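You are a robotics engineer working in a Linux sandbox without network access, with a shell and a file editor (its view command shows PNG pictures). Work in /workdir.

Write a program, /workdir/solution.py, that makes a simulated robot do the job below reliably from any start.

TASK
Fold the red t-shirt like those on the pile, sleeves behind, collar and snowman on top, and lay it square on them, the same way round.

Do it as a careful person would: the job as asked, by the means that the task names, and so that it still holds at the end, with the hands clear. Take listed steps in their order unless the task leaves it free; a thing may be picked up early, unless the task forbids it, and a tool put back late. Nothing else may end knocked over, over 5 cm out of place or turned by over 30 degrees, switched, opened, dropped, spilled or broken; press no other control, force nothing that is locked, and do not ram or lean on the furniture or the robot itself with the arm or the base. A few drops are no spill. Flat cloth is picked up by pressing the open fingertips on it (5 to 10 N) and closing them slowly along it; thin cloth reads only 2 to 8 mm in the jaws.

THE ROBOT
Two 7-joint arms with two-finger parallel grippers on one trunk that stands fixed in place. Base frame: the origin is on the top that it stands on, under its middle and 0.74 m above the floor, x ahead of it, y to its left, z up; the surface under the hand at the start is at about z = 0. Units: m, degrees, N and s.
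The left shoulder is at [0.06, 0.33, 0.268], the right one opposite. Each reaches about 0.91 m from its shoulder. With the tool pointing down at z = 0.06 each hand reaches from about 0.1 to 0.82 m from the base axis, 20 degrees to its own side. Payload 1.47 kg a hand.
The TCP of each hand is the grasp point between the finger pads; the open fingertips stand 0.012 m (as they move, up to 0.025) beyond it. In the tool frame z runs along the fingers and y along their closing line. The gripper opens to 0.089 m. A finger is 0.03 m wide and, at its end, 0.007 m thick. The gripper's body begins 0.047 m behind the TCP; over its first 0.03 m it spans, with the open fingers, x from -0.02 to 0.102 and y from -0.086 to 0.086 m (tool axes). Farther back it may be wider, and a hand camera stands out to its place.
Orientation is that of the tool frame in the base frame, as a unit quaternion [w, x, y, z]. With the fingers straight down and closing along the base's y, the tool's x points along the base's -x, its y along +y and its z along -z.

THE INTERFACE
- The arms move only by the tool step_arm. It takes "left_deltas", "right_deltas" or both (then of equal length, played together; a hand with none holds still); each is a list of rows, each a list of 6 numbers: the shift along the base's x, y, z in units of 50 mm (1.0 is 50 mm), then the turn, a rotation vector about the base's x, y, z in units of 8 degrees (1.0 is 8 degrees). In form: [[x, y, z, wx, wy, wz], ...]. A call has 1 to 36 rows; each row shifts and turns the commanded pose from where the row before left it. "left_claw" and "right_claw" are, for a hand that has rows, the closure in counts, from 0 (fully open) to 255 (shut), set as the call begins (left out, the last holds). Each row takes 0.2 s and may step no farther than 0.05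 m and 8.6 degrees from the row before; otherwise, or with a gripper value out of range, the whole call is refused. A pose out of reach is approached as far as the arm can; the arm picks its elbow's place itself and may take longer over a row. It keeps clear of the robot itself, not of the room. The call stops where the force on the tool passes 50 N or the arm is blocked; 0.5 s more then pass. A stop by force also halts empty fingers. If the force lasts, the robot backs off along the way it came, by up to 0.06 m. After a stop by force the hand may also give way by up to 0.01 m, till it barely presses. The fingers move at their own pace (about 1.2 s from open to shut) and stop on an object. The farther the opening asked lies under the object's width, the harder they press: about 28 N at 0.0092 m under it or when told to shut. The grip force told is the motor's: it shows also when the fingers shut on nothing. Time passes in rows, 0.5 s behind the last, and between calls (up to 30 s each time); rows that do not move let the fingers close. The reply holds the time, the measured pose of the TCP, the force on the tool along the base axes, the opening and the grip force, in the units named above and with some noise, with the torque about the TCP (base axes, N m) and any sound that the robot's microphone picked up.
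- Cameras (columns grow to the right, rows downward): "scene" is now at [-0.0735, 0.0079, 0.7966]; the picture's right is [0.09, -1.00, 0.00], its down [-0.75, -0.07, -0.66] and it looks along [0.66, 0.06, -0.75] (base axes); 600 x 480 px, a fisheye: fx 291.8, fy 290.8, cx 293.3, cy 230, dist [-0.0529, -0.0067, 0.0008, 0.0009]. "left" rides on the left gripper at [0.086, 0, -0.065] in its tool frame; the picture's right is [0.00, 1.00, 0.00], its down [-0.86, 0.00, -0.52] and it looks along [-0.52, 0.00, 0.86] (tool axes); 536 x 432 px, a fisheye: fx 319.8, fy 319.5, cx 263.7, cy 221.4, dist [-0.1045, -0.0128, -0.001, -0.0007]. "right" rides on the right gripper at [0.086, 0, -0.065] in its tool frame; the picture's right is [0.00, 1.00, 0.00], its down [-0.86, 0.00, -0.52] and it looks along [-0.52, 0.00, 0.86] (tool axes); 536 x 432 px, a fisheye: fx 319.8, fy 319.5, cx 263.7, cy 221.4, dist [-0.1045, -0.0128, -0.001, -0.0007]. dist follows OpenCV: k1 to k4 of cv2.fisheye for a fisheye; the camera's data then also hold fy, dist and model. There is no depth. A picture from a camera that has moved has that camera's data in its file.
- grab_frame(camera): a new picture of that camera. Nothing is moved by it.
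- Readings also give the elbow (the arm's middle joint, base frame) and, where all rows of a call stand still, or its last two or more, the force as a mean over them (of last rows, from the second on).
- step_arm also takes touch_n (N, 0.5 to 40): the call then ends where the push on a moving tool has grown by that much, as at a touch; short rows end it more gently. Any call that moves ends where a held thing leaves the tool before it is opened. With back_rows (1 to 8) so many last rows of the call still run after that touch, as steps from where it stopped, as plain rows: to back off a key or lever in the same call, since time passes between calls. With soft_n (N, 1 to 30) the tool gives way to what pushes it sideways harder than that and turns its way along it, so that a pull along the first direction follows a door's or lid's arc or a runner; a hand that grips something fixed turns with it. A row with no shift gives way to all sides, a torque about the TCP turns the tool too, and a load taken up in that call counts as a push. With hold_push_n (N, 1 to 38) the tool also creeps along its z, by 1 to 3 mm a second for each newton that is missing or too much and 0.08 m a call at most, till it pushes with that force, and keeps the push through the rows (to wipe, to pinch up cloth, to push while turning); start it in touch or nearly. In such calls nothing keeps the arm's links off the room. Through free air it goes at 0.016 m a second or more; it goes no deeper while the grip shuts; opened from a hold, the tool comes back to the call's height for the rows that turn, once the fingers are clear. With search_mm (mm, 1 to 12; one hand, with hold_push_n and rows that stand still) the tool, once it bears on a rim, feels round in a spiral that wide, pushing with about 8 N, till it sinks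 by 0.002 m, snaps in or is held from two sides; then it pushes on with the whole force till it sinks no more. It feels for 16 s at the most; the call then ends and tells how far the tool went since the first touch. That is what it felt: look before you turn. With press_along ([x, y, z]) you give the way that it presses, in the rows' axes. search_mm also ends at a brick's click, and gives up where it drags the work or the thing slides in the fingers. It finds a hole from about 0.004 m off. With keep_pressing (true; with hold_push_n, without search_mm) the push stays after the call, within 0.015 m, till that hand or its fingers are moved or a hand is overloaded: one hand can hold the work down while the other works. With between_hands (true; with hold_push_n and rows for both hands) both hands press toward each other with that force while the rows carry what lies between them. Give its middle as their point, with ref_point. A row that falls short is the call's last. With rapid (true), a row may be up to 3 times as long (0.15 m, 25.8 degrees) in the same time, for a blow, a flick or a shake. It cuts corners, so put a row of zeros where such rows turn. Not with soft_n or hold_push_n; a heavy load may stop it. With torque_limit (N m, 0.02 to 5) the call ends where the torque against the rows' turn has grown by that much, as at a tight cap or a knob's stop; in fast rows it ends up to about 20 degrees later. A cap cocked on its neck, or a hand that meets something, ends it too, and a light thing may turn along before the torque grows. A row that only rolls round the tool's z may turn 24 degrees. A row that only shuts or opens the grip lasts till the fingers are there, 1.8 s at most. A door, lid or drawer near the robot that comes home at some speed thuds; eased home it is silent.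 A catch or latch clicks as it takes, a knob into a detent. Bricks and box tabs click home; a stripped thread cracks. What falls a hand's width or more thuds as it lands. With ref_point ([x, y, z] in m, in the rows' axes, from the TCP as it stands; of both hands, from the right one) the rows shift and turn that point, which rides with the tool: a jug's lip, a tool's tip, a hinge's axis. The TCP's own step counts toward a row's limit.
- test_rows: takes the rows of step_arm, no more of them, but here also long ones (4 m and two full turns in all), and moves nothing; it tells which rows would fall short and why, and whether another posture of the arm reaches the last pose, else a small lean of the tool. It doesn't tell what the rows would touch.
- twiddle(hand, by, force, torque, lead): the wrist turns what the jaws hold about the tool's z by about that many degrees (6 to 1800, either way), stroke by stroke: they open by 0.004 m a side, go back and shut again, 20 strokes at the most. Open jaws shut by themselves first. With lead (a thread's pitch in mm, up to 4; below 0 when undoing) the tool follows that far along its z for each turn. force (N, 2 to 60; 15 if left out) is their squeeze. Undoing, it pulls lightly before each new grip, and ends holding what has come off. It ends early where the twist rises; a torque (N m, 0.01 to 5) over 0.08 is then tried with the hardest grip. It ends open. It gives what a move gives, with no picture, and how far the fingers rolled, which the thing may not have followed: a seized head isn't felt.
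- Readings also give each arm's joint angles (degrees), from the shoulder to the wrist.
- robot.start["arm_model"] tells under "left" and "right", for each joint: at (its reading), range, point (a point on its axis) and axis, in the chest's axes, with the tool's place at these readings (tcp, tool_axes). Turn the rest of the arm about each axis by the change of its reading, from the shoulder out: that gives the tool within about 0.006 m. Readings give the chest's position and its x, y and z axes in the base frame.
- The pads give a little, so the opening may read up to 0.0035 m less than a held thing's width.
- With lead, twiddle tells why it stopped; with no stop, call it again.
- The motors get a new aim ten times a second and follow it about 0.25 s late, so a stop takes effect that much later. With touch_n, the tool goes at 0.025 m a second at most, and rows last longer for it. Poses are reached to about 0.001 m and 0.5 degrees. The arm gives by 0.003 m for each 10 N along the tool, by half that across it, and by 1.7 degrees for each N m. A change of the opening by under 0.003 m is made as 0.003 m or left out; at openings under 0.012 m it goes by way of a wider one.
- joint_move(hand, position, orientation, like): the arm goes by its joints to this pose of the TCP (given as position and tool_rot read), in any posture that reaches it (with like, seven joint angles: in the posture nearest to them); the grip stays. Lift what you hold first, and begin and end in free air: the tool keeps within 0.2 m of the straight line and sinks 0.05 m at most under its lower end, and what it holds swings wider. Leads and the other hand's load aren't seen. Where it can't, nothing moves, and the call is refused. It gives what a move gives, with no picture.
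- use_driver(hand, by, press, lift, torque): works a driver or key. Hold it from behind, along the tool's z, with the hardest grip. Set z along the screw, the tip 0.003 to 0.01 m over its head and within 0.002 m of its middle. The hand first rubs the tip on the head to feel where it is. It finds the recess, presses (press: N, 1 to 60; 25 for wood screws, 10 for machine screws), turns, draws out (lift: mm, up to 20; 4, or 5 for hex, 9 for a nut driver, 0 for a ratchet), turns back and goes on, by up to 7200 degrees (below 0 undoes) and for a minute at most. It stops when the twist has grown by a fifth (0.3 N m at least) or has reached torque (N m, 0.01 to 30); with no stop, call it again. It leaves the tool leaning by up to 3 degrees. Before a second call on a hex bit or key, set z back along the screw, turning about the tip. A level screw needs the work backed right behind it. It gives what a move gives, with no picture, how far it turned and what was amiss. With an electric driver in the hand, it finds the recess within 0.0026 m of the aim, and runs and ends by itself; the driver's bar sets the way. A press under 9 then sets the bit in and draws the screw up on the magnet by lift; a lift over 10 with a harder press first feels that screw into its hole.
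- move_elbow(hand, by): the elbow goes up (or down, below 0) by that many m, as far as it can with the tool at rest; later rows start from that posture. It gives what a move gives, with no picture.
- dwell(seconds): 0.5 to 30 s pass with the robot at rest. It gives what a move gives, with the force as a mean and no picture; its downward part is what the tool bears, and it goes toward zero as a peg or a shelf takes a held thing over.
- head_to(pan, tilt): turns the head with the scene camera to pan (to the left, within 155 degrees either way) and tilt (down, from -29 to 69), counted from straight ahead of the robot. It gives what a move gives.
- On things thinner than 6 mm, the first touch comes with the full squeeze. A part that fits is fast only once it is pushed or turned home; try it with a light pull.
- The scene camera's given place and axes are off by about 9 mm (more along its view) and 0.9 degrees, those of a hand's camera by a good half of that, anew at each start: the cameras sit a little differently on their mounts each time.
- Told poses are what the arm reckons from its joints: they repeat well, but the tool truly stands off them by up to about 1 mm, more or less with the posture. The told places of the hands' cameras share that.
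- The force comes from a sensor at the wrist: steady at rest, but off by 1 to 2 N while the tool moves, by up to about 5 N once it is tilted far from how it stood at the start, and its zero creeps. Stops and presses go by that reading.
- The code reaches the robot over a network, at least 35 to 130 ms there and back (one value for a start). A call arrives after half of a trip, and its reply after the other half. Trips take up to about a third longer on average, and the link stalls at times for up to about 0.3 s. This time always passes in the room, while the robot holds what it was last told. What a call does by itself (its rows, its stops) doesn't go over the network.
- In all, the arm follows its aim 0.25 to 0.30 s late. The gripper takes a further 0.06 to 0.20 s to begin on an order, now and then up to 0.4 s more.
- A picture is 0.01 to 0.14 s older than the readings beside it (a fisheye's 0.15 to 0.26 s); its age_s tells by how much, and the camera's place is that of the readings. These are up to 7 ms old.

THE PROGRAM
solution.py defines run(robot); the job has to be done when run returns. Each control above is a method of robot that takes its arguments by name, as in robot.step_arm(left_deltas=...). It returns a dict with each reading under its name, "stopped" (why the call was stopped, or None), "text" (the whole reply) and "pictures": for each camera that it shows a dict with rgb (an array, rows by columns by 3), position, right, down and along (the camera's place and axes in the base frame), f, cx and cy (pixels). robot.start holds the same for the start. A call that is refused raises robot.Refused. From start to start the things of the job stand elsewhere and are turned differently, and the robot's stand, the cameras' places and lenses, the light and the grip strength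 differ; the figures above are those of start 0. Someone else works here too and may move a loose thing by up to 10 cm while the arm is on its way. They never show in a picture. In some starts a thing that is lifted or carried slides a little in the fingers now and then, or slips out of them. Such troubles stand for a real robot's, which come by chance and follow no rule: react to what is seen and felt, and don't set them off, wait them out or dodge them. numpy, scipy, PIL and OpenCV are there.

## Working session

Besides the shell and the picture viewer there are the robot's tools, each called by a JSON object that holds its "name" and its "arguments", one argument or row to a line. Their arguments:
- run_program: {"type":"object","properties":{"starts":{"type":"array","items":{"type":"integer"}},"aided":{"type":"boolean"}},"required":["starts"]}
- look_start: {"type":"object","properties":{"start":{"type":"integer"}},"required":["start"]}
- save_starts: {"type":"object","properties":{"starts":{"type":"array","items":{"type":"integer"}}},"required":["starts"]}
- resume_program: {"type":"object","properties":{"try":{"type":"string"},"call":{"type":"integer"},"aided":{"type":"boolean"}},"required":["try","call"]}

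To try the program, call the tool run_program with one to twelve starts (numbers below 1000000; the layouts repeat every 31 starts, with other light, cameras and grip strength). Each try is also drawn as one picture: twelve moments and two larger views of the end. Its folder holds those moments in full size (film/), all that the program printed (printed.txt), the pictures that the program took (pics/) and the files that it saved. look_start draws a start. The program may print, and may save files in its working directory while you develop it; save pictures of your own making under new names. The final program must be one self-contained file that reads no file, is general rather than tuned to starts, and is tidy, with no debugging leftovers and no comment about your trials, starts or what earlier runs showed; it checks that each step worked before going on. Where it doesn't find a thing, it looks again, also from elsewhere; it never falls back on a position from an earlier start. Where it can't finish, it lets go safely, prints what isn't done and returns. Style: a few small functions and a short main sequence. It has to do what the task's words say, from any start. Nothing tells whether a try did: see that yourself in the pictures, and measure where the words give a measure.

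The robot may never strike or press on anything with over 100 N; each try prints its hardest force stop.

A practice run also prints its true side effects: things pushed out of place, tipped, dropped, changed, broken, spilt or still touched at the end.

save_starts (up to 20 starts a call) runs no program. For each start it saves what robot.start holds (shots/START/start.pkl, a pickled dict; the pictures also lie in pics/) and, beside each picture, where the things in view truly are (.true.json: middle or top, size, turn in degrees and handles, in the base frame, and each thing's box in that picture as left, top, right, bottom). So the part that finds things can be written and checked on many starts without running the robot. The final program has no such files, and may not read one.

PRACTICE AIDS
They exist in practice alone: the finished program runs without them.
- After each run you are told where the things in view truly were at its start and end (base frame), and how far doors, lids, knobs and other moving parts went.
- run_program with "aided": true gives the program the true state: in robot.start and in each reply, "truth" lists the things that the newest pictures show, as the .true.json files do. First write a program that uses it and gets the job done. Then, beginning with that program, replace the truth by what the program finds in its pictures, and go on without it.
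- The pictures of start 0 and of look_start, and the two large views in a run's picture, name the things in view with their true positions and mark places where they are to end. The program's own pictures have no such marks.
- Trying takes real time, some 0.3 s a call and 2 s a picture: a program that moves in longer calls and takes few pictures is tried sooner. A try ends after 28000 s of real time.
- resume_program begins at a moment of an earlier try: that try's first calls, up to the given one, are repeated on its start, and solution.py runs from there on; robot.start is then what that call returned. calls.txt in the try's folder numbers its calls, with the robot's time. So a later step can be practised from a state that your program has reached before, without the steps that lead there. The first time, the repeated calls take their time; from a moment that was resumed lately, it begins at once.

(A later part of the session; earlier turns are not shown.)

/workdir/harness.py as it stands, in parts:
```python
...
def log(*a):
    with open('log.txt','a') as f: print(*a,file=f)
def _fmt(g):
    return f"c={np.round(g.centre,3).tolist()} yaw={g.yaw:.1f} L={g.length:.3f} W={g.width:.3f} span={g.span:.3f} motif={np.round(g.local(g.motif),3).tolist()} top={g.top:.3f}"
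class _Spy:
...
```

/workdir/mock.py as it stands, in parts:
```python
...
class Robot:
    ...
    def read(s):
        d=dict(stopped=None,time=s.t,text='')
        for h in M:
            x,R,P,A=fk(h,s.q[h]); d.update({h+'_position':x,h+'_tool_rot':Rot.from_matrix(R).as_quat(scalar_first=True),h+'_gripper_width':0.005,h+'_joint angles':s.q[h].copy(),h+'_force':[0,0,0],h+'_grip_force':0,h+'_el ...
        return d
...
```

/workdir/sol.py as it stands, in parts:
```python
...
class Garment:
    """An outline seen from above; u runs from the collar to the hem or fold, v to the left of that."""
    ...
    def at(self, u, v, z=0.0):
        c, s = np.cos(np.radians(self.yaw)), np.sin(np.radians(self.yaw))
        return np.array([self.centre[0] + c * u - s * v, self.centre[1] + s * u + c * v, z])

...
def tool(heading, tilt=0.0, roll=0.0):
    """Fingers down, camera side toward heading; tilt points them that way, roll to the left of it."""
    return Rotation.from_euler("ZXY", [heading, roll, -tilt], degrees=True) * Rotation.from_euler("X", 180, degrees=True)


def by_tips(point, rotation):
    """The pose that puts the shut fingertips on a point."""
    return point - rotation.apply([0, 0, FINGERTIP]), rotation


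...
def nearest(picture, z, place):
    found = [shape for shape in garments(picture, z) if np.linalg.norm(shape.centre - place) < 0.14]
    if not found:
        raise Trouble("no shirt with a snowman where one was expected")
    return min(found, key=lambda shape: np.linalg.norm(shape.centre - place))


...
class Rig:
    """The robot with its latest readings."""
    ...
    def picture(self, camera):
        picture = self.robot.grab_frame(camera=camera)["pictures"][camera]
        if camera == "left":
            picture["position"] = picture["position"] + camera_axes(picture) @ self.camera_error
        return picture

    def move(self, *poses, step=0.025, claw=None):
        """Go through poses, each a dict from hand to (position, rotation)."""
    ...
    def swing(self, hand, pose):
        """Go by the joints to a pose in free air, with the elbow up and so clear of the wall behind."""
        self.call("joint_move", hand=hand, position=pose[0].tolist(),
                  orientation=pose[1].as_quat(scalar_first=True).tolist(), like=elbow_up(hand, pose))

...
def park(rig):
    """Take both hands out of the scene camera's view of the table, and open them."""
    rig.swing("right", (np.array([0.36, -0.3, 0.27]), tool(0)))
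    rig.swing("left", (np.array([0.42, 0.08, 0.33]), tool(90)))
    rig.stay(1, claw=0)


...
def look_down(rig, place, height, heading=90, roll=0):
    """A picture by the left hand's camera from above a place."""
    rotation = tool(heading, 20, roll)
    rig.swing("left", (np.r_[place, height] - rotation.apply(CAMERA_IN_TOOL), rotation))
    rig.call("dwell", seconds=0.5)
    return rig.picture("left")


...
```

{"name": "run_program", "arguments": {
  "starts": [1,9,10,18,20,24,29,32,33,55,72,78],
  "aided": true
}}

```text
start 1: the program ran to its end; ended at 134 s after 82 calls; force stops 0; side effects: none; picture: runs/051_start1/film.png
truly, at the start (base frame, m): red t-shirt middle [0.255, 0.02, 0.002], its own corners (two of the hem, then the upper outer ends) [[0.473, -0.113, 0.002], [0.446, 0.187, 0.003], [0.134, 0.24, 0.003], [0.174, -0.219, 0.003]], the middle of its top edge [0.076, 0.004, 0.002], 100% lying open; folded red t-shirt middle [0.25, 0.424, 0.051], turned 70.0 degrees; folded red t-shirt middle [0.256, 0.431, 0.03], turned 71.0 degrees; folded red t-shirt middle [0.25, 0.427, 0.01], turned 68.0 degrees
truly, at the end (base frame, m): red t-shirt middle [0.268, 0.414, 0.073], its own corners (two of the hem, then the upper outer ends) [[0.167, 0.398, 0.067], [0.186, 0.463, 0.07], [0.224, 0.378, 0.07], [0.267, 0.479, 0.08]], the middle of its top edge [0.172, 0.452, 0.066], 28% lying open; yarn peg middle [0.253, -0.47, 0.065], turned 90.0 degrees; folded red t-shirt middle [0.25, 0.424, 0.051], turned 70.0 degrees; yarn peg middle [0.197, -0.47, 0.065], turned 90.0 degrees; yarn peg middle [0.253, -0.525, 0.065], turned 90.0 degrees; folded red t-shirt middle [0.256, 0.431, 0.03], turned 71.0 degrees; yarn peg middle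 [0.197, -0.525, 0.065], turned 90.0 degrees; folded red t-shirt middle [0.25, 0.427, 0.01], turned 68.0 degrees; peg block middle [0.225, -0.54, 0.015], turned 90.0 degrees; swift arm middle [0.37, -0.58, 0.008], turned 90.0 degrees
Done: the shirt lies folded on the pile.

start 9: the program ran to its end; ended at 129 s after 82 calls; force stops 0; side effects: none; picture: runs/051_start9/film.png
truly, at the start (base frame, m): red t-shirt middle [0.255, -0.03, 0.002], its own corners (two of the hem, then the upper outer ends) [[0.473, -0.163, 0.002], [0.446, 0.137, 0.003], [0.134, 0.19, 0.003], [0.174, -0.269, 0.003]], the middle of its top edge [0.076, -0.046, 0.002], 100% lying open; folded red t-shirt middle [0.318, 0.307, 0.051], turned 115.0 degrees; folded red t-shirt middle [0.317, 0.313, 0.03], turned 116.0 degrees; folded red t-shirt middle [0.314, 0.304, 0.01], turned 113.0 degrees; yarn peg middle [0.253, -0.52, 0.065], turned 90.0 degrees; yarn peg middle [0.197, -0.52, 0.065], turned 90.0 degrees
truly, at the end (base frame, m): red t-shirt middle [0.335, 0.315, 0.073], its own corners (two of the hem, then the upper outer ends) [[0.264, 0.23, 0.071], [0.227, 0.316, 0.073], [0.312, 0.284, 0.067], [0.28, 0.331, 0.074]], the middle of its top edge [0.255, 0.269, 0.071], 28% lying open; folded red t-shirt middle [0.318, 0.307, 0.051], turned 115.0 degrees; yarn peg middle [0.253, -0.52, 0.065], turned 90.0 degrees; folded red t-shirt middle [0.317, 0.313, 0.03], turned 116.0 degrees; yarn peg middle [0.197, -0.52, 0.065], turned 90.0 degrees; folded red t-shirt middle [0.314, 0.304, 0.01], turned 113.0 degrees; yarn peg middle [0.253, -0.575, 0.065], turned 90.0 degrees; yarn peg middle [0.197, -0.575, 0.065], turned 90.0 degrees; peg block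 middle [0.225, -0.59, 0.015], turned 90.0 degrees; swift arm middle [0.37, -0.63, 0.008], turned 90.0 degrees
Done: the shirt lies folded on the pile.

start 10: the program ran to its end; ended at 144 s after 88 calls; force stops 0; side effects: none; picture: runs/051_start10/film.png
truly, at the start (base frame, m): red t-shirt middle [0.255, -0.03, 0.002], its own corners (two of the hem, then the upper outer ends) [[0.473, -0.163, 0.002], [0.446, 0.137, 0.003], [0.134, 0.19, 0.003], [0.174, -0.269, 0.003]], the middle of its top edge [0.076, -0.046, 0.002], 100% lying open; folded red t-shirt middle [0.337, 0.364, 0.051], turned 66.0 degrees; folded red t-shirt middle [0.344, 0.37, 0.03], turned 67.0 degrees; yarn peg middle [0.253, -0.52, 0.065], turned 90.0 degrees; folded red t-shirt middle [0.337, 0.367, 0.01], turned 64.0 degrees; yarn peg middle [0.197, -0.52, 0.065], turned 90.0 degrees; yarn peg middle [0.253, -0.575, 0.065], turned 90.0 degrees
truly, at the end (base frame, m): red t-shirt middle [0.352, 0.358, 0.074], its own corners (two of the hem, then the upper outer ends) [[0.251, 0.368, 0.068], [0.277, 0.421, 0.07], [0.303, 0.355, 0.074], [0.348, 0.417, 0.081]], the middle of its top edge [0.264, 0.389, 0.068], 26% lying open; folded red t-shirt middle [0.337, 0.364, 0.051], turned 66.0 degrees; yarn peg middle [0.253, -0.52, 0.065], turned 90.0 degrees; folded red t-shirt middle [0.344, 0.37, 0.03], turned 67.0 degrees; yarn peg middle [0.197, -0.52, 0.065], turned 90.0 degrees; folded red t-shirt middle [0.337, 0.367, 0.01], turned 64.0 degrees; yarn peg middle [0.253, -0.575, 0.065], turned 90.0 degrees; yarn peg middle [0.197, -0.575, 0.065], turned 90.0 degrees; peg block middle [0.225, -0.59, 0.015], turned 90.0 degrees; swift arm middle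 [0.37, -0.63, 0.008], turned 90.0 degrees
Done: the shirt lies folded on the pile.

start 18: the program ran to its end; ended at 136 s after 82 calls; force stops 0; side effects: none; picture: runs/051_start18/film.png
truly, at the start (base frame, m): red t-shirt middle [0.255, -0.03, 0.002], its own corners (two of the hem, then the upper outer ends) [[0.473, -0.163, 0.002], [0.446, 0.137, 0.003], [0.134, 0.19, 0.003], [0.174, -0.269, 0.003]], the middle of its top edge [0.076, -0.046, 0.002], 100% lying open; folded red t-shirt middle [0.348, 0.279, 0.051], turned 80.0 degrees; folded red t-shirt middle [0.351, 0.286, 0.03], turned 81.0 degrees; folded red t-shirt middle [0.345, 0.281, 0.01], turned 78.0 degrees; yarn peg middle [0.253, -0.52, 0.065], turned 90.0 degrees; yarn peg middle [0.197, -0.52, 0.065], turned 90.0 degrees; yarn peg middle [0.253, -0.575, 0.065], turned 90.0 degrees; yarn peg middle [0.197, -0.575, 0.065], turned 90.0 degrees
truly, at the end (base frame, m): red t-shirt middle [0.366, 0.278, 0.073], its own corners (two of the hem, then the upper outer ends) [[0.26, 0.272, 0.068], [0.281, 0.32, 0.073], [0.324, 0.252, 0.07], [0.35, 0.338, 0.076]], the middle of its top edge [0.27, 0.292, 0.072], 27% lying open; folded red t-shirt middle [0.348, 0.279, 0.051], turned 80.0 degrees; yarn peg middle [0.253, -0.52, 0.065], turned 90.0 degrees; folded red t-shirt middle [0.351, 0.286, 0.03], turned 81.0 degrees; yarn peg middle [0.197, -0.52, 0.065], turned 90.0 degrees; folded red t-shirt middle [0.345, 0.281, 0.01], turned 78.0 degrees; yarn peg middle [0.253, -0.575, 0.065], turned 90.0 degrees; yarn peg middle [0.197, -0.575, 0.065], turned 90.0 degrees; peg block middle [0.225, -0.59, 0.015], turned 90.0 degrees; swift arm middle [0.37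, -0.63, 0.008], turned 90.0 degrees
Done: the shirt lies folded on the pile.

start 20: the program ran to its end; ended at 131 s after 82 calls; force stops 0; side effects: none; picture: runs/051_start20/film.png
truly, at the start (base frame, m): red t-shirt middle [0.255, -0.03, 0.002], its own corners (two of the hem, then the upper outer ends) [[0.473, -0.163, 0.002], [0.446, 0.137, 0.003], [0.134, 0.19, 0.003], [0.174, -0.269, 0.003]], the middle of its top edge [0.076, -0.046, 0.002], 100% lying open; folded red t-shirt middle [0.28, 0.35, 0.051], turned 112.0 degrees; folded red t-shirt middle [0.279, 0.354, 0.03], turned 113.0 degrees; folded red t-shirt middle [0.276, 0.345, 0.01], turned 110.0 degrees; yarn peg middle [0.253, -0.52, 0.065], turned 90.0 degrees; yarn peg middle [0.197, -0.52, 0.065], turned 90.0 degrees; yarn peg middle [0.253, -0.575, 0.065], turned 90.0 degrees
truly, at the end (base frame, m): red t-shirt middle [0.296, 0.357, 0.073], its own corners (two of the hem, then the upper outer ends) [[0.232, 0.27, 0.067], [0.186, 0.36, 0.07], [0.285, 0.31, 0.069], [0.246, 0.394, 0.076]], the middle of its top edge [0.202, 0.317, 0.068], 28% lying open; folded red t-shirt middle [0.28, 0.35, 0.051], turned 112.0 degrees; yarn peg middle [0.253, -0.52, 0.065], turned 90.0 degrees; folded red t-shirt middle [0.279, 0.354, 0.03], turned 113.0 degrees; yarn peg middle [0.197, -0.52, 0.065], turned 90.0 degrees; folded red t-shirt middle [0.276, 0.345, 0.01], turned 110.0 degrees; yarn peg middle [0.253, -0.575, 0.065], turned 90.0 degrees; yarn peg middle [0.197, -0.575, 0.065], turned 90.0 degrees; peg block middle [0.225, -0.59, 0.015], turned 90.0 degrees; swift arm middle [0.37, -0.63, 0.008], turned 90.0 degrees
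Done: the shirt lies folded on the pile.

start 24: the program ran to its end; ended at 141 s after 82 calls; force stops 0; side effects: none; picture: runs/051_start24/film.png
truly, at the start (base frame, m): red t-shirt middle [0.255, -0.03, 0.002], its own corners (two of the hem, then the upper outer ends) [[0.473, -0.163, 0.002], [0.446, 0.137, 0.003], [0.134, 0.19, 0.003], [0.174, -0.269, 0.003]], the middle of its top edge [0.076, -0.046, 0.002], 100% lying open; folded red t-shirt middle [0.272, 0.386, 0.051], turned 115.0 degrees; folded red t-shirt middle [0.272, 0.392, 0.03], turned 116.0 degrees; folded red t-shirt middle [0.269, 0.383, 0.01], turned 114.0 degrees; yarn peg middle [0.253, -0.52, 0.065], turned 90.0 degrees; yarn peg middle [0.197, -0.52, 0.065], turned 90.0 degrees; yarn peg middle [0.253, -0.575, 0.065], turned 90.0 degrees; yarn peg middle [0.197, -0.575, 0.065], turned 90.0 degrees
truly, at the end (base frame, m): red t-shirt middle [0.296, 0.39, 0.075], its own corners (two of the hem, then the upper outer ends) [[0.215, 0.326, 0.073], [0.202, 0.369, 0.07], [0.311, 0.326, 0.073], [0.245, 0.428, 0.083]], the middle of its top edge [0.214, 0.339, 0.072], 25% lying open; folded red t-shirt middle [0.273, 0.386, 0.051], turned 115.0 degrees; yarn peg middle [0.253, -0.52, 0.065], turned 90.0 degrees; folded red t-shirt middle [0.272, 0.392, 0.03], turned 116.0 degrees; yarn peg middle [0.197, -0.52, 0.065], turned 90.0 degrees; folded red t-shirt middle [0.269, 0.383, 0.01], turned 114.0 degrees; yarn peg middle [0.253, -0.575, 0.065], turned 90.0 degrees; yarn peg middle [0.197, -0.575, 0.065], turned 90.0 degrees; peg block middle [0.225, -0.59, 0.015], turned 90.0 degrees; swift arm middle [0.37, -0.63, 0.008], turned 90.0 degrees
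Done: the shirt lies folded on the pile.

start 29: the program ran to its end; ended at 136 s after 82 calls; force stops 0; side effects: none; picture: runs/051_start29/film.png
truly, at the start (base frame, m): red t-shirt middle [0.255, -0.03, 0.002], its own corners (two of the hem, then the upper outer ends) [[0.473, -0.163, 0.002], [0.446, 0.137, 0.003], [0.134, 0.19, 0.003], [0.174, -0.269, 0.003]], the middle of its top edge [0.076, -0.046, 0.002], 100% lying open; yarn peg middle [0.253, -0.52, 0.065], turned 90.0 degrees; folded red t-shirt middle [0.327, 0.375, 0.051], turned 99.0 degrees; folded red t-shirt middle [0.327, 0.379, 0.03], turned 101.0 degrees; yarn peg middle [0.197, -0.52, 0.065], turned 90.0 degrees; folded red t-shirt middle [0.323, 0.372, 0.01], turned 98.0 degrees; yarn peg middle [0.253, -0.575, 0.065], turned 90.0 degrees; yarn peg middle [0.197, -0.575, 0.065], turned 90.0 degrees; swift arm middle [0.37, -0.63, 0.008], turned 90.0 degrees
truly, at the end (base frame, m): red t-shirt middle [0.347, 0.376, 0.073], its own corners (two of the hem, then the upper outer ends) [[0.255, 0.323, 0.073], [0.251, 0.388, 0.071], [0.33, 0.33, 0.07], [0.315, 0.424, 0.075]], the middle of its top edge [0.251, 0.352, 0.074], 27% lying open; folded red t-shirt middle [0.327, 0.375, 0.051], turned 99.0 degrees; yarn peg middle [0.253, -0.52, 0.065], turned 90.0 degrees; folded red t-shirt middle [0.327, 0.379, 0.03], turned 101.0 degrees; yarn peg middle [0.197, -0.52, 0.065], turned 90.0 degrees; folded red t-shirt middle [0.323, 0.372, 0.01], turned 98.0 degrees; yarn peg middle [0.253, -0.575, 0.065], turned 90.0 degrees; yarn peg middle [0.197, -0.575, 0.065], turned 90.0 degrees; peg block middle [0.225, -0.59, 0.015], turned 90.0 degrees; swift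 arm middle [0.37, -0.63, 0.008], turned 90.0 degrees
Done: the shirt lies folded on the pile.

start 32: the program ran to its end; ended at 131 s after 82 calls; force stops 0; side effects: none; picture: runs/051_start32/film.png
truly, at the start (base frame, m): red t-shirt middle [0.255, 0.02, 0.002], its own corners (two of the hem, then the upper outer ends) [[0.473, -0.113, 0.002], [0.446, 0.187, 0.003], [0.134, 0.24, 0.003], [0.174, -0.219, 0.003]], the middle of its top edge [0.076, 0.004, 0.002], 100% lying open; folded red t-shirt middle [0.25, 0.424, 0.051], turned 70.0 degrees; folded red t-shirt middle [0.256, 0.431, 0.03], turned 71.0 degrees; folded red t-shirt middle [0.25, 0.427, 0.01], turned 68.0 degrees; yarn peg middle [0.253, -0.47, 0.065], turned 90.0 degrees; yarn peg middle [0.197, -0.47, 0.065], turned 90.0 degrees
truly, at the end (base frame, m): red t-shirt middle [0.27, 0.419, 0.075], its own corners (two of the hem, then the upper outer ends) [[0.175, 0.408, 0.066], [0.207, 0.473, 0.07], [0.224, 0.422, 0.067], [0.249, 0.479, 0.075]], the middle of its top edge [0.173, 0.449, 0.065], 27% lying open; yarn peg middle [0.253, -0.47, 0.065], turned 90.0 degrees; folded red t-shirt middle [0.25, 0.424, 0.051], turned 70.0 degrees; yarn peg middle [0.197, -0.47, 0.065], turned 90.0 degrees; yarn peg middle [0.253, -0.525, 0.065], turned 90.0 degrees; folded red t-shirt middle [0.256, 0.431, 0.03], turned 71.0 degrees; yarn peg middle [0.197, -0.525, 0.065], turned 90.0 degrees; folded red t-shirt middle [0.25, 0.427, 0.01], turned 68.0 degrees; peg block middle [0.225, -0.54, 0.015], turned 90.0 degrees; swift arm middle [0.37, -0.58, 0.008], turned 90.0 degrees
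Done: the shirt lies folded on the pile.

start 33: the program ran to its end; ended at 133 s after 82 calls; force stops 0; side effects: none; picture: runs/051_start33/film.png
truly, at the start (base frame, m): red t-shirt middle [0.255, -0.03, 0.002], its own corners (two of the hem, then the upper outer ends) [[0.473, -0.163, 0.002], [0.446, 0.137, 0.003], [0.134, 0.19, 0.003], [0.174, -0.269, 0.003]], the middle of its top edge [0.076, -0.046, 0.002], 100% lying open; folded red t-shirt middle [0.281, 0.327, 0.051], turned 79.0 degrees; folded red t-shirt middle [0.284, 0.334, 0.03], turned 80.0 degrees; yarn peg middle [0.253, -0.52, 0.065], turned 90.0 degrees; folded red t-shirt middle [0.278, 0.329, 0.01], turned 78.0 degrees; yarn peg middle [0.253, -0.575, 0.065], turned 90.0 degrees; yarn peg middle [0.197, -0.52, 0.065], turned 90.0 degrees; swift arm middle [0.37, -0.63, 0.008], turned 90.0 degrees; yarn peg middle [0.197, -0.575, 0.065], turned 90.0 degrees
truly, at the end (base frame, m): red t-shirt middle [0.299, 0.325, 0.077], its own corners (two of the hem, then the upper outer ends) [[0.193, 0.322, 0.07], [0.219, 0.349, 0.076], [0.246, 0.316, 0.074], [0.285, 0.386, 0.088]], the middle of its top edge [0.204, 0.331, 0.074], 26% lying open; folded red t-shirt middle [0.281, 0.327, 0.051], turned 79.0 degrees; yarn peg middle [0.253, -0.52, 0.065], turned 90.0 degrees; folded red t-shirt middle [0.284, 0.334, 0.03], turned 80.0 degrees; yarn peg middle [0.197, -0.52, 0.065], turned 90.0 degrees; folded red t-shirt middle [0.278, 0.329, 0.01], turned 78.0 degrees; yarn peg middle [0.253, -0.575, 0.065], turned 90.0 degrees; yarn peg middle [0.197, -0.575, 0.065], turned 90.0 degrees; peg block middle [0.225, -0.59, 0.015], turned 90.0 degrees; swift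 arm middle [0.37, -0.63, 0.008], turned 90.0 degrees
Done: the shirt lies folded on the pile.

start 55: the program ran to its end; ended at 137 s after 82 calls; force stops 0; side effects: none; picture: runs/051_start55/film.png
truly, at the start (base frame, m): red t-shirt middle [0.255, -0.03, 0.002], its own corners (two of the hem, then the upper outer ends) [[0.473, -0.163, 0.002], [0.446, 0.137, 0.003], [0.134, 0.19, 0.003], [0.174, -0.269, 0.003]], the middle of its top edge [0.076, -0.046, 0.002], 100% lying open; folded red t-shirt middle [0.272, 0.386, 0.051], turned 115.0 degrees; folded red t-shirt middle [0.272, 0.392, 0.03], turned 116.0 degrees; folded red t-shirt middle [0.269, 0.383, 0.01], turned 114.0 degrees; yarn peg middle [0.253, -0.52, 0.065], turned 90.0 degrees; yarn peg middle [0.197, -0.52, 0.065], turned 90.0 degrees
truly, at the end (base frame, m): red t-shirt middle [0.294, 0.392, 0.073], its own corners (two of the hem, then the upper outer ends) [[0.225, 0.312, 0.069], [0.193, 0.372, 0.071], [0.302, 0.334, 0.072], [0.251, 0.435, 0.077]], the middle of its top edge [0.207, 0.35, 0.069], 27% lying open; folded red t-shirt middle [0.273, 0.386, 0.051], turned 115.0 degrees; yarn peg middle [0.253, -0.52, 0.065], turned 90.0 degrees; folded red t-shirt middle [0.272, 0.392, 0.03], turned 116.0 degrees; yarn peg middle [0.197, -0.52, 0.065], turned 90.0 degrees; folded red t-shirt middle [0.269, 0.383, 0.01], turned 114.0 degrees; yarn peg middle [0.253, -0.575, 0.065], turned 90.0 degrees; yarn peg middle [0.197, -0.575, 0.065], turned 90.0 degrees; peg block middle [0.225, -0.59, 0.015], turned 90.0 degrees; swift arm middle [0.37, -0.63, 0.008], turned 90.0 degrees
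Done: the shirt lies folded on the pile.

start 72: the program ran to its end; ended at 141 s after 82 calls; force stops 0; side effects: none; picture: runs/051_start72/film.png
truly, at the start (base frame, m): red t-shirt middle [0.255, -0.03, 0.002], its own corners (two of the hem, then the upper outer ends) [[0.473, -0.163, 0.002], [0.446, 0.137, 0.003], [0.134, 0.19, 0.003], [0.174, -0.269, 0.003]], the middle of its top edge [0.076, -0.046, 0.002], 100% lying open; folded red t-shirt middle [0.337, 0.364, 0.051], turned 66.0 degrees; folded red t-shirt middle [0.344, 0.37, 0.03], turned 67.0 degrees; folded red t-shirt middle [0.337, 0.367, 0.01], turned 64.0 degrees; yarn peg middle [0.253, -0.52, 0.065], turned 90.0 degrees
truly, at the end (base frame, m): red t-shirt middle [0.354, 0.355, 0.074], its own corners (two of the hem, then the upper outer ends) [[0.254, 0.377, 0.067], [0.276, 0.422, 0.071], [0.318, 0.313, 0.074], [0.355, 0.414, 0.08]], the middle of its top edge [0.268, 0.393, 0.068], 26% lying open; folded red t-shirt middle [0.337, 0.364, 0.051], turned 66.0 degrees; yarn peg middle [0.253, -0.52, 0.065], turned 90.0 degrees; folded red t-shirt middle [0.344, 0.37, 0.03], turned 67.0 degrees; yarn peg middle [0.197, -0.52, 0.065], turned 90.0 degrees; folded red t-shirt middle [0.337, 0.367, 0.01], turned 64.0 degrees; yarn peg middle [0.253, -0.575, 0.065], turned 90.0 degrees; yarn peg middle [0.197, -0.575, 0.065], turned 90.0 degrees; peg block middle [0.225, -0.59, 0.015], turned 90.0 degrees; swift arm middle [0.37, -0.63, 0.008], turned 90.0 degrees
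Done: the shirt lies folded on the pile.

start 78: the program ran to its end; ended at 134 s after 82 calls; force stops 0; side effects: none; picture: runs/051_start78/film.png
truly, at the start (base frame, m): red t-shirt middle [0.255, -0.03, 0.002], its own corners (two of the hem, then the upper outer ends) [[0.473, -0.163, 0.002], [0.446, 0.137, 0.003], [0.134, 0.19, 0.003], [0.174, -0.269, 0.003]], the middle of its top edge [0.076, -0.046, 0.002], 100% lying open; folded red t-shirt middle [0.276, 0.336, 0.051], turned 121.0 degrees; yarn peg middle [0.253, -0.52, 0.065], turned 90.0 degrees; folded red t-shirt middle [0.275, 0.346, 0.03], turned 122.0 degrees; folded red t-shirt middle [0.274, 0.337, 0.01], turned 120.0 degrees; yarn peg middle [0.197, -0.52, 0.065], turned 90.0 degrees; yarn peg middle [0.253, -0.575, 0.065], turned 90.0 degrees
truly, at the end (base frame, m): red t-shirt middle [0.294, 0.344, 0.073], its own corners (two of the hem, then the upper outer ends) [[0.224, 0.272, 0.067], [0.197, 0.32, 0.069], [0.306, 0.294, 0.07], [0.244, 0.374, 0.076]], the middle of its top edge [0.218, 0.282, 0.069], 26% lying open; folded red t-shirt middle [0.276, 0.336, 0.051], turned 121.0 degrees; yarn peg middle [0.253, -0.52, 0.065], turned 90.0 degrees; folded red t-shirt middle [0.275, 0.346, 0.03], turned 122.0 degrees; yarn peg middle [0.197, -0.52, 0.065], turned 90.0 degrees; folded red t-shirt middle [0.274, 0.337, 0.01], turned 120.0 degrees; yarn peg middle [0.253, -0.575, 0.065], turned 90.0 degrees; yarn peg middle [0.197, -0.575, 0.065], turned 90.0 degrees; peg block middle [0.225, -0.59, 0.015], turned 90.0 degrees; swift arm middle [0.37, -0.63, 0.008], turned 90.0 degrees
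Done: the shirt lies folded on the pile.
```

```bash
cd /workdir && python3 uv.py 051 && python3 pr.py 051 | cut -d'|' -f1,2 && grep -h "    !" runs/051*/log.txt | sort | uniq -c; python3 cor.py 051 | head -13
```

```text
051_1   L 84 85 88 87 88 R 79 75 83 93 92 | u -88 113 m 29 0 fill 0.85 
051_9   L 88 86 89 92 90 R 86 82 90 94 96 | u -96 106 m 28 -4 fill 0.90 
051_10  L 81 82 85 85 85 R 79 81 82 82 82 | u -90 105 m 26 -5 fill 0.92 
051_18  L 86 88 91 97 98 R 76 71 74 76 76 | u -93 103 m 26 0 fill 0.89 
051_20  L 83 79 80 84 86 R 84 80 88 98 100 | u -102 95 m 15 -3 fill 0.84 
051_24  L 77 81 83 84 84 R 78 79 85 88 88 | u -89 105 m 31 -9 fill 0.89 
051_29  L 82 81 83 82 82 R 81 80 83 85 87 | u -92 107 m 28 -5 fill 0.89 
051_32  L 88 89 94 102 92 R 81 83 84 87 86 | u -89 109 m 23 -6 fill 0.88 
051_33  L 93 95 99 98 101 R 75 68 69 69 68 | u -93 101 m 26 3 fill 0.90 
051_55  L 82 84 86 86 86 R 87 81 87 95 101 | u -84 119 m 38 -2 fill 0.88 
051_72  L 85 88 91 90 90 R 82 78 81 81 79 | u -92 109 m 30 -1 fill 0.92 
051_78  L 87 81 83 83 83 R 79 82 90 93 92 | u -91 109 m 29 -10 fill 0.90 
   mean L [85. 85. 88. 89. 89.] R [81. 78. 83. 87. 87.] flare sd [3.8 7. ]
      2     ! right hand out of reach, approached as far as the arm can: row 4 (row 4: the arm would meet the other arm; short by 0.005 m and 0.0 degrees)
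run start tilt W mv Rmid Rsh Rhem hR dhR dsR dsL w g z1 z2 Fz flR flL
51 1 33 160 -2 75 -2 -3 -25 -24 -4 10 76 21 20 32 7 14 4
51 20 33 165 -6 71 4 -6 -29 -21 -6 9 88 22 20 32 6 16 3
51 55 33 166 -2 77 2 -1 -31 0 -4 11 83 28 21 33 8 14 4
51 10 33 161 -2 75 1 -2 -28 5 -7 44 84 23 21 33 8 3 4
51 29 33 166 -6 71 3 -6 -34 11 -13 11 93 28 20 32 8 6 0
51 24 33 153 -4 70 2 0 -24 11 -7 4 99 26 20 32 9 10 7
51 72 33 158 -3 73 5 -5 -23 11 -7 12 112 28 20 32 7 -1 5
51 18 33 161 -6 70 5 -4 -25 13 -8 27 80 21 19 32 7 0 12
51 78 33 164 -6 74 1 -3 -26 14 -12 5 89 28 20 32 6 14 -4
51 32 33 164 -6 72 6 -4 -32 14 0 29 84 28 19 32 7 6 14
51 33 33 161 -6 73 1 -2 -28 15 -6 40 92 26 19 32 7 -6 8
51 9 33 170 -5 77 -1 -1 -52 17 -16 33 79 17 20 32 6 10 4
numpy/lib/_function_base_impl.py:3065: RuntimeWarning: invalid value encountered in divide
  c /= stddev[:, None]
numpy/lib/_function_base_impl.py:3066: RuntimeWarning: invalid value encountered in divide
  c /= stddev[None, :]
```

View /workdir/tmp/e.png

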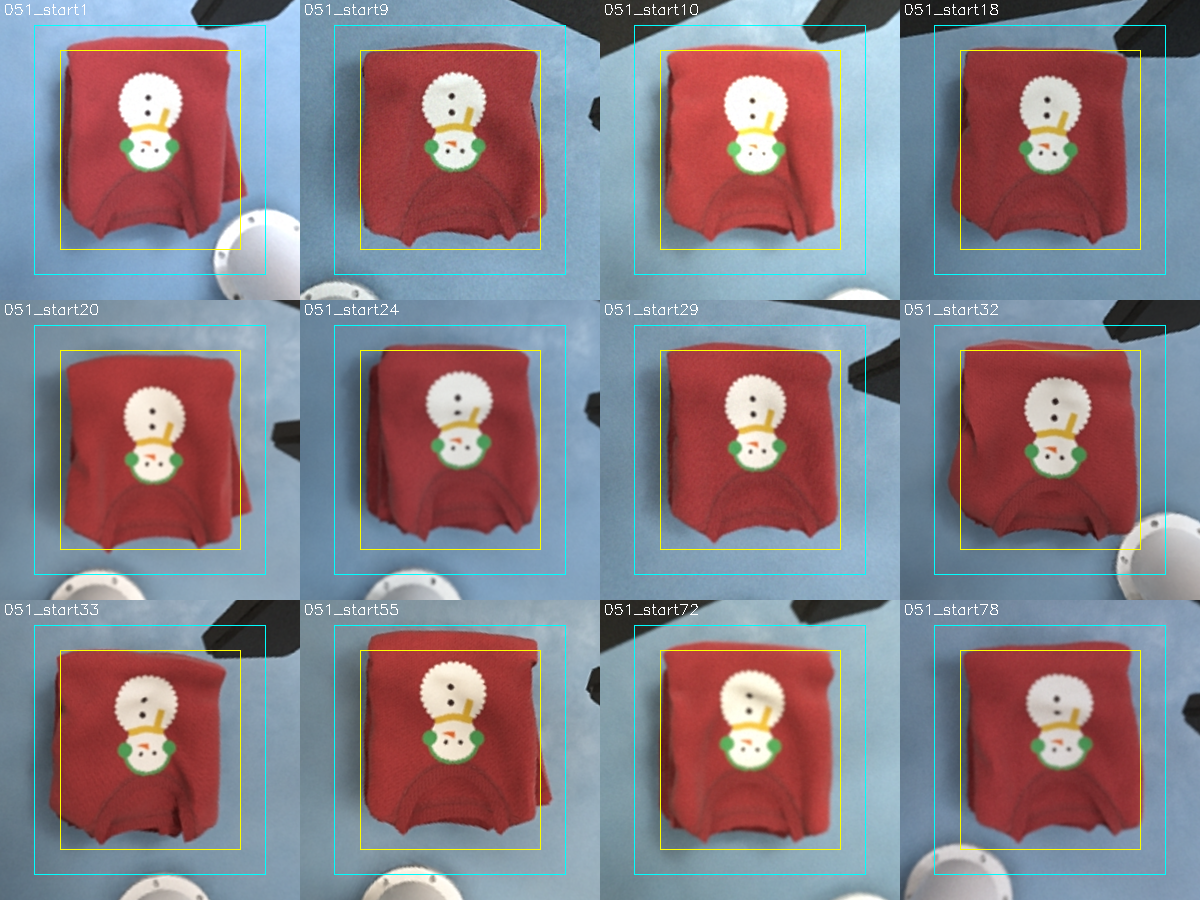

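```bash
cd /workdir && sed -n 49,66p runs/051_start1/calls.txt | tr '\n' ';'; echo; cat exp.py; ls runs/051_start1/pics | grep png | tail -12 | tr '\n' ' '; python3 - <<'EOF'
import glob,cv2,numpy as np
rows=[]
for n in (1,20,55,10,29):
    fs=sorted(glob.glob(f'runs/051_start{n}/pics/*scene.png'))
    im=cv2.imread(fs[-1]); 
    r=im[...,2].astype(int); g=im[...,1].astype(int); m=(r>1.6*g)&(r>60); m[:,330:]=0; m[:100]=0
    ys,xs=np.nonzero(m); cy,cx=int(np.median(ys)),int(np.median(xs))
    rows.append(cv2.resize(im[cy-70:cy+60,max(0,cx-65):max(0,cx-65)+130],(260,260),interpolation=cv2.INTER_CUBIC))
rows2=[]
for n in (1,20,55,10,29):
    fs=sorted(glob.glob(f'runs/051_start{n}/pics/*left.png'))
    rows2.append(cv2.resize(cv2.imread(fs[-7]),(260,210)))
cv2.imwrite('tmp/w.png',np.vstack([np.hstack(rows),np.hstack(rows2)]))
EOF
```

```text
49 87.4 s grab_frame;50 87.6 s grab_frame;51 90.0 s joint_move;52 91.8 s joint_move;53 93.9 s step_arm;54 94.0 s grab_frame;55 96.4 s step_arm;56 100.1 s step_arm;57 101.7 s step_arm;58 103.7 s step_arm;59 103.8 s grab_frame;60 108.6 s step_arm;61 108.7 s grab_frame;62 109.0 s grab_frame;63 110.4 s step_arm;64 112.6 s step_arm;65 112.7 s grab_frame;66 114.9 s step_arm;

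def TT(spy,rig,tag,cam='left'):
    m=spy.r.grab_frame(camera=cam); t=[t for t in m['truth'] if t['name']=='red t-shirt']
    l,r=rig.pose('left'),rig.pose('right'); l=l[0]+l[1].apply([0,0,FINGERTIP]); r=r[0]+r[1].apply([0,0,FINGERTIP])
    g=Garment((l+r)[:2]/2,np.degrees(np.arctan2(*(l-r)[1::-1]))-90)
    f=lambda p:'(%d,%d,%d)'%(*np.round(1000*g.local(p)),round(1000*p[2]))
    if t: t=t[0]; c=t['own_corners']; print(tag,'t=%.1f'%rig.now['time'],'z=%d'%(500*(l+r)[2]),'hemR',f(c[0]),'hemL',f(c[1]),'slvL',f(c[2]),'slvR',f(c[3]),'neck',f(t['neck']))
def run(robot):
    spy=_Spy(robot); rig=Rig(spy); rig.now=robot.start
    P.update({k:v for k,v in Q.items() if k in P})
    strip=Garment(np.array(Q['S'][:2]),*Q['S'][2:]); pile=Garment(np.array(Q['PL'][:2]),*Q['PL'][2:],0.189,0.165,0.174,top=0.059)
    globals()['has_moved']=lambda *a:False
    experiment(rig,spy,strip,pile,lambda tag,cam='left':TT(spy,rig,tag,cam))
def finish(rig,pile):
    rig.swing("right", (np.array([0.36, -0.3, 0.27]), tool(0)))
    p=look_down(rig,pile.centre+[0.05,0.04],0.44,roll=20); s=nearest(p,0.075,pile.centre); print(_fmt(s))
060_left.png 061_left.png 066_scene.png 072_left.png 075_scene.png 076_left.png 079_left.png 082_left.png 088_left.png 095_left.png 098_left.png 099_scene.png 
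```

View /workdir/tmp/w.png

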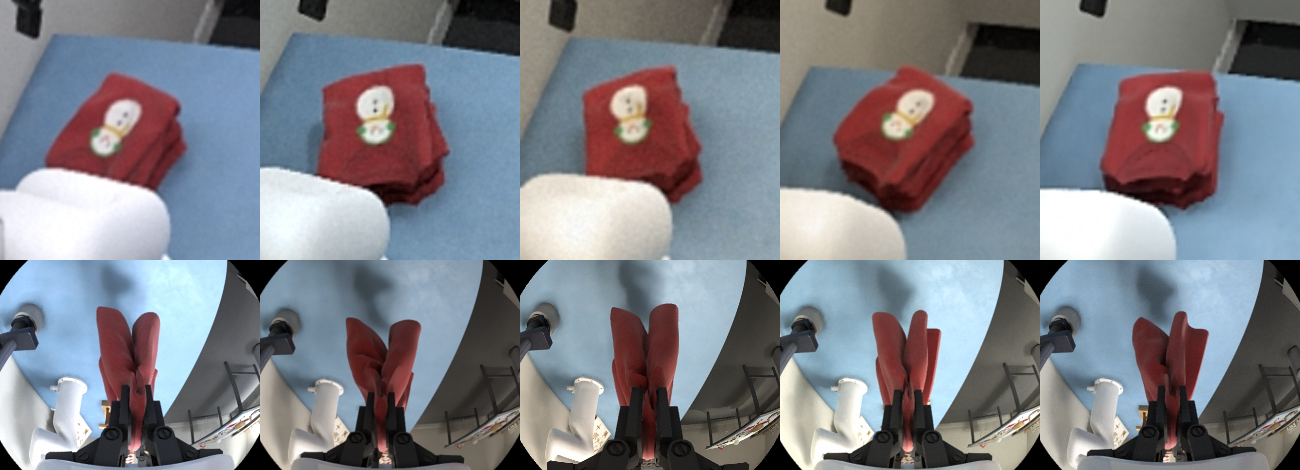

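```bash
cd /workdir && python3 - <<'EOF'
import glob,json
R=[]
for d in glob.glob('runs/04[569]_start*')+glob.glob('runs/05[01]_start*'):
    L=open(d+'/log.txt').read().split('\n')
    S={l.split()[1]:json.loads(l.split(None,2)[2]) for l in L if l.startswith('   S ')}
    if 'end' in S: R.append((S['up'][0][1]-S['strip'][0][1],d[5:].replace('_start','_'),S))
R.sort(key=lambda r:r[0])
for i,(k,d,S) in enumerate(R):
    if k<-8 or d.startswith('051') or i%6==0: print(k,d,'hR',*[str(S[s][0]).replace(' ','') for s in ('strip','up','roll','a2','end')],'hL',*[str(S[s][1]).replace(' ','') for s in ('strip','up')],'neck',S['up'][4])
EOF
```

```text
-29 046_33 hR [195,-33,2] [12,-62,94] [-3,-53,90] [-107,-59,54] [-90,-67,68] hL [192,28,1] [26,26,107] neck [-10, 0, 101]
-25 049_55 hR [195,-28,2] [17,-53,94] [-6,-41,84] [-107,-56,48] [-83,-63,68] hL [196,30,1] [17,18,104] neck [-13, -6, 101]
-24 051_1 hR [194,-25,2] [14,-49,105] [-1,-38,99] [-85,-43,63] [-70,-55,67] hL [195,29,1] [1,10,104] neck [-16, 1, 107]
-23 050_18 hR [198,-24,2] [20,-47,99] [6,-38,92] [-104,-38,62] [-89,-44,67] hL [196,25,1] [9,23,94] neck [-8, -10, 110]
-21 051_20 hR [193,-29,2] [23,-50,104] [1,-42,96] [-92,-50,63] [-75,-59,67] hL [194,28,1] [8,21,99] neck [-9, 2, 105]
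-20 049_78 hR [196,-23,2] [13,-43,89] [-2,-41,80] [-113,-47,52] [-84,-63,71] hL [194,23,1] [34,17,101] neck [-15, -1, 101]
-18 045_12 hR [195,-25,2] [15,-43,80] [-11,-45,78] [-116,-42,41] [-97,-46,66] hL [189,22,1] [4,28,93] neck [-10, -5, 91]
-9 046_7 hR [196,-26,2] [12,-35,100] [-6,-29,94] [-109,-31,55] [-86,-37,69] hL [192,18,1] [31,15,108] neck [-30, 20, 101]
-1 050_26 hR [195,-27,2] [26,-28,92] [-10,-22,86] [-114,-23,56] [-91,-30,66] hL [199,27,1] [13,22,85] neck [-12, -9, 106]
0 051_55 hR [195,-31,2] [26,-31,105] [-2,-34,95] [-104,-37,64] [-74,-48,69] hL [196,32,1] [2,24,103] neck [-10, -1, 113]
5 046_12 hR [195,-24,2] [19,-19,90] [-6,-30,82] [-110,-30,44] [-92,-31,63] hL [193,21,1] [29,15,101] neck [-20, 11, 93]
5 051_10 hR [196,-28,2] [18,-23,102] [-6,-27,98] [-106,-25,65] [-80,-34,68] hL [194,23,1] [20,11,109] neck [-16, -9, 111]
7 046_35 hR [198,-24,2] [12,-17,81] [-11,-21,79] [-125,-20,48] [-97,-28,74] hL [195,20,1] [23,14,92] neck [-10, -2, 102]
9 050_45 hR [197,-22,2] [17,-13,86] [-1,-22,84] [-115,-20,47] [-93,-28,72] hL [198,26,1] [36,8,96] neck [-17, 2, 103]
11 051_29 hR [198,-34,2] [19,-23,95] [-9,-32,91] [-110,-28,54] [-82,-41,73] hL [195,31,1] [21,12,106] neck [-6, -3, 105]
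11 051_72 hR [196,-23,2] [26,-12,102] [15,-19,98] [-107,-17,57] [-82,-24,67] hL [196,20,1] [5,22,100] neck [-11, 4, 110]
11 051_24 hR [199,-24,2] [11,-13,102] [10,-11,99] [-108,-17,69] [-80,-31,73] hL [194,14,2] [6,15,113] neck [-24, -3, 114]
11 050_50 hR [198,-27,2] [45,-16,91] [-7,-31,83] [-112,-29,43] [-97,-36,66] hL [196,20,1] [10,20,93] neck [-16, -3, 105]
13 051_18 hR [198,-25,2] [13,-12,98] [1,-21,99] [-104,-17,55] [-86,-25,68] hL [192,22,1] [22,19,110] neck [-12, -2, 110]
14 051_78 hR [198,-26,2] [39,-12,104] [4,-26,93] [-100,-23,62] [-78,-30,67] hL [194,29,1] [2,18,103] neck [-9, -12, 108]
14 051_32 hR [193,-32,2] [38,-18,117] [11,-25,109] [-63,-31,62] [-65,-45,66] hL [190,23,1] [0,18,114] neck [-24, 3, 111]
15 051_33 hR [198,-28,2] [13,-13,98] [1,-21,98] [-108,-24,60] [-86,-25,70] hL [190,19,1] [41,13,121] neck [-16, -3, 118]
16 050_36 hR [195,-32,2] [30,-16,103] [13,-21,97] [-97,-25,63] [-77,-19,66] hL [197,29,1] [34,3,99] neck [-25, 5, 99]
17 051_9 hR [196,-52,2] [9,-35,94] [-16,-34,93] [-107,-35,66] [-81,-49,71] hL [200,45,1] [30,20,103] neck [-11, 1, 111]
20 049_24 hR [195,-29,2] [36,-9,100] [7,-23,91] [-94,-23,63] [-81,-25,64] hL [190,22,1] [31,12,110] neck [-12, -10, 94]
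```

```bash
cd /workdir && tail -1 runs/051_start20/calls.txt runs/051_start1/calls.txt runs/047_start71/calls.txt 2>/dev/null || for r in 051_start20 051_start1 047_start71; do tail -n1 runs/$r/calls.txt; done
cat > e_pat.py <<'EOF'
def run(robot):
    spy=_Spy(robot); rig=Rig(spy); rig.now=robot.start
    pile=Garment(np.array(Q['c']),Q['yaw'],0.189,0.165,0.174,top=0.06)
    def snap(tag):
        rig.swing("right", (np.array([0.36, -0.3, 0.27]), tool(0)))
        p=look_down(rig,pile.centre+[0.05,0.04],0.44,roll=20); s=nearest(p,0.075,pile.centre); print(tag,_fmt(s))
    rig.swing("left", (np.array([0.42, 0.2, 0.33]), tool(90)))
    park(rig)
    def P_(u,v,z): return {'right':by_tips(pile.at(u,v,pile.top+z),tool(pile.yaw+Q['head'],Q['tilt'],Q['roll']))}
    rig.swing("left", (np.array([0.45, 0.42, 0.33]), tool(90)))
    rig.swing('right',P_(Q['u'],-0.13,0.1)['right'])
    rig.move(P_(Q['u'],-0.125,Q['z']),claw=Q['claw'])
    rig.picture('right')
    rig.move(P_(Q['u'],Q['v'],Q['z']),step=0.008); print(rig.now['right_force'])
    rig.picture('right')
    rig.move(P_(Q['u'],-0.125,Q['z']+0.005),P_(Q['u'],-0.13,0.1),step=0.015)
    snap('after')
EOF
cat > bp.sh <<'EOF'
cat sol.py harness.py e_pat.py > solution.py; echo "Q=dict($1)" >> solution.py
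EOF
sh bp.sh "c=[0.28,0.35],yaw=22,head=90,tilt=20,roll=0,u=-0.05,v=-0.075,z=0.006,claw=170"
```

```text
82 131.4 s grab_frame
82 134.1 s grab_frame
72 129.2 s grab_frame
```

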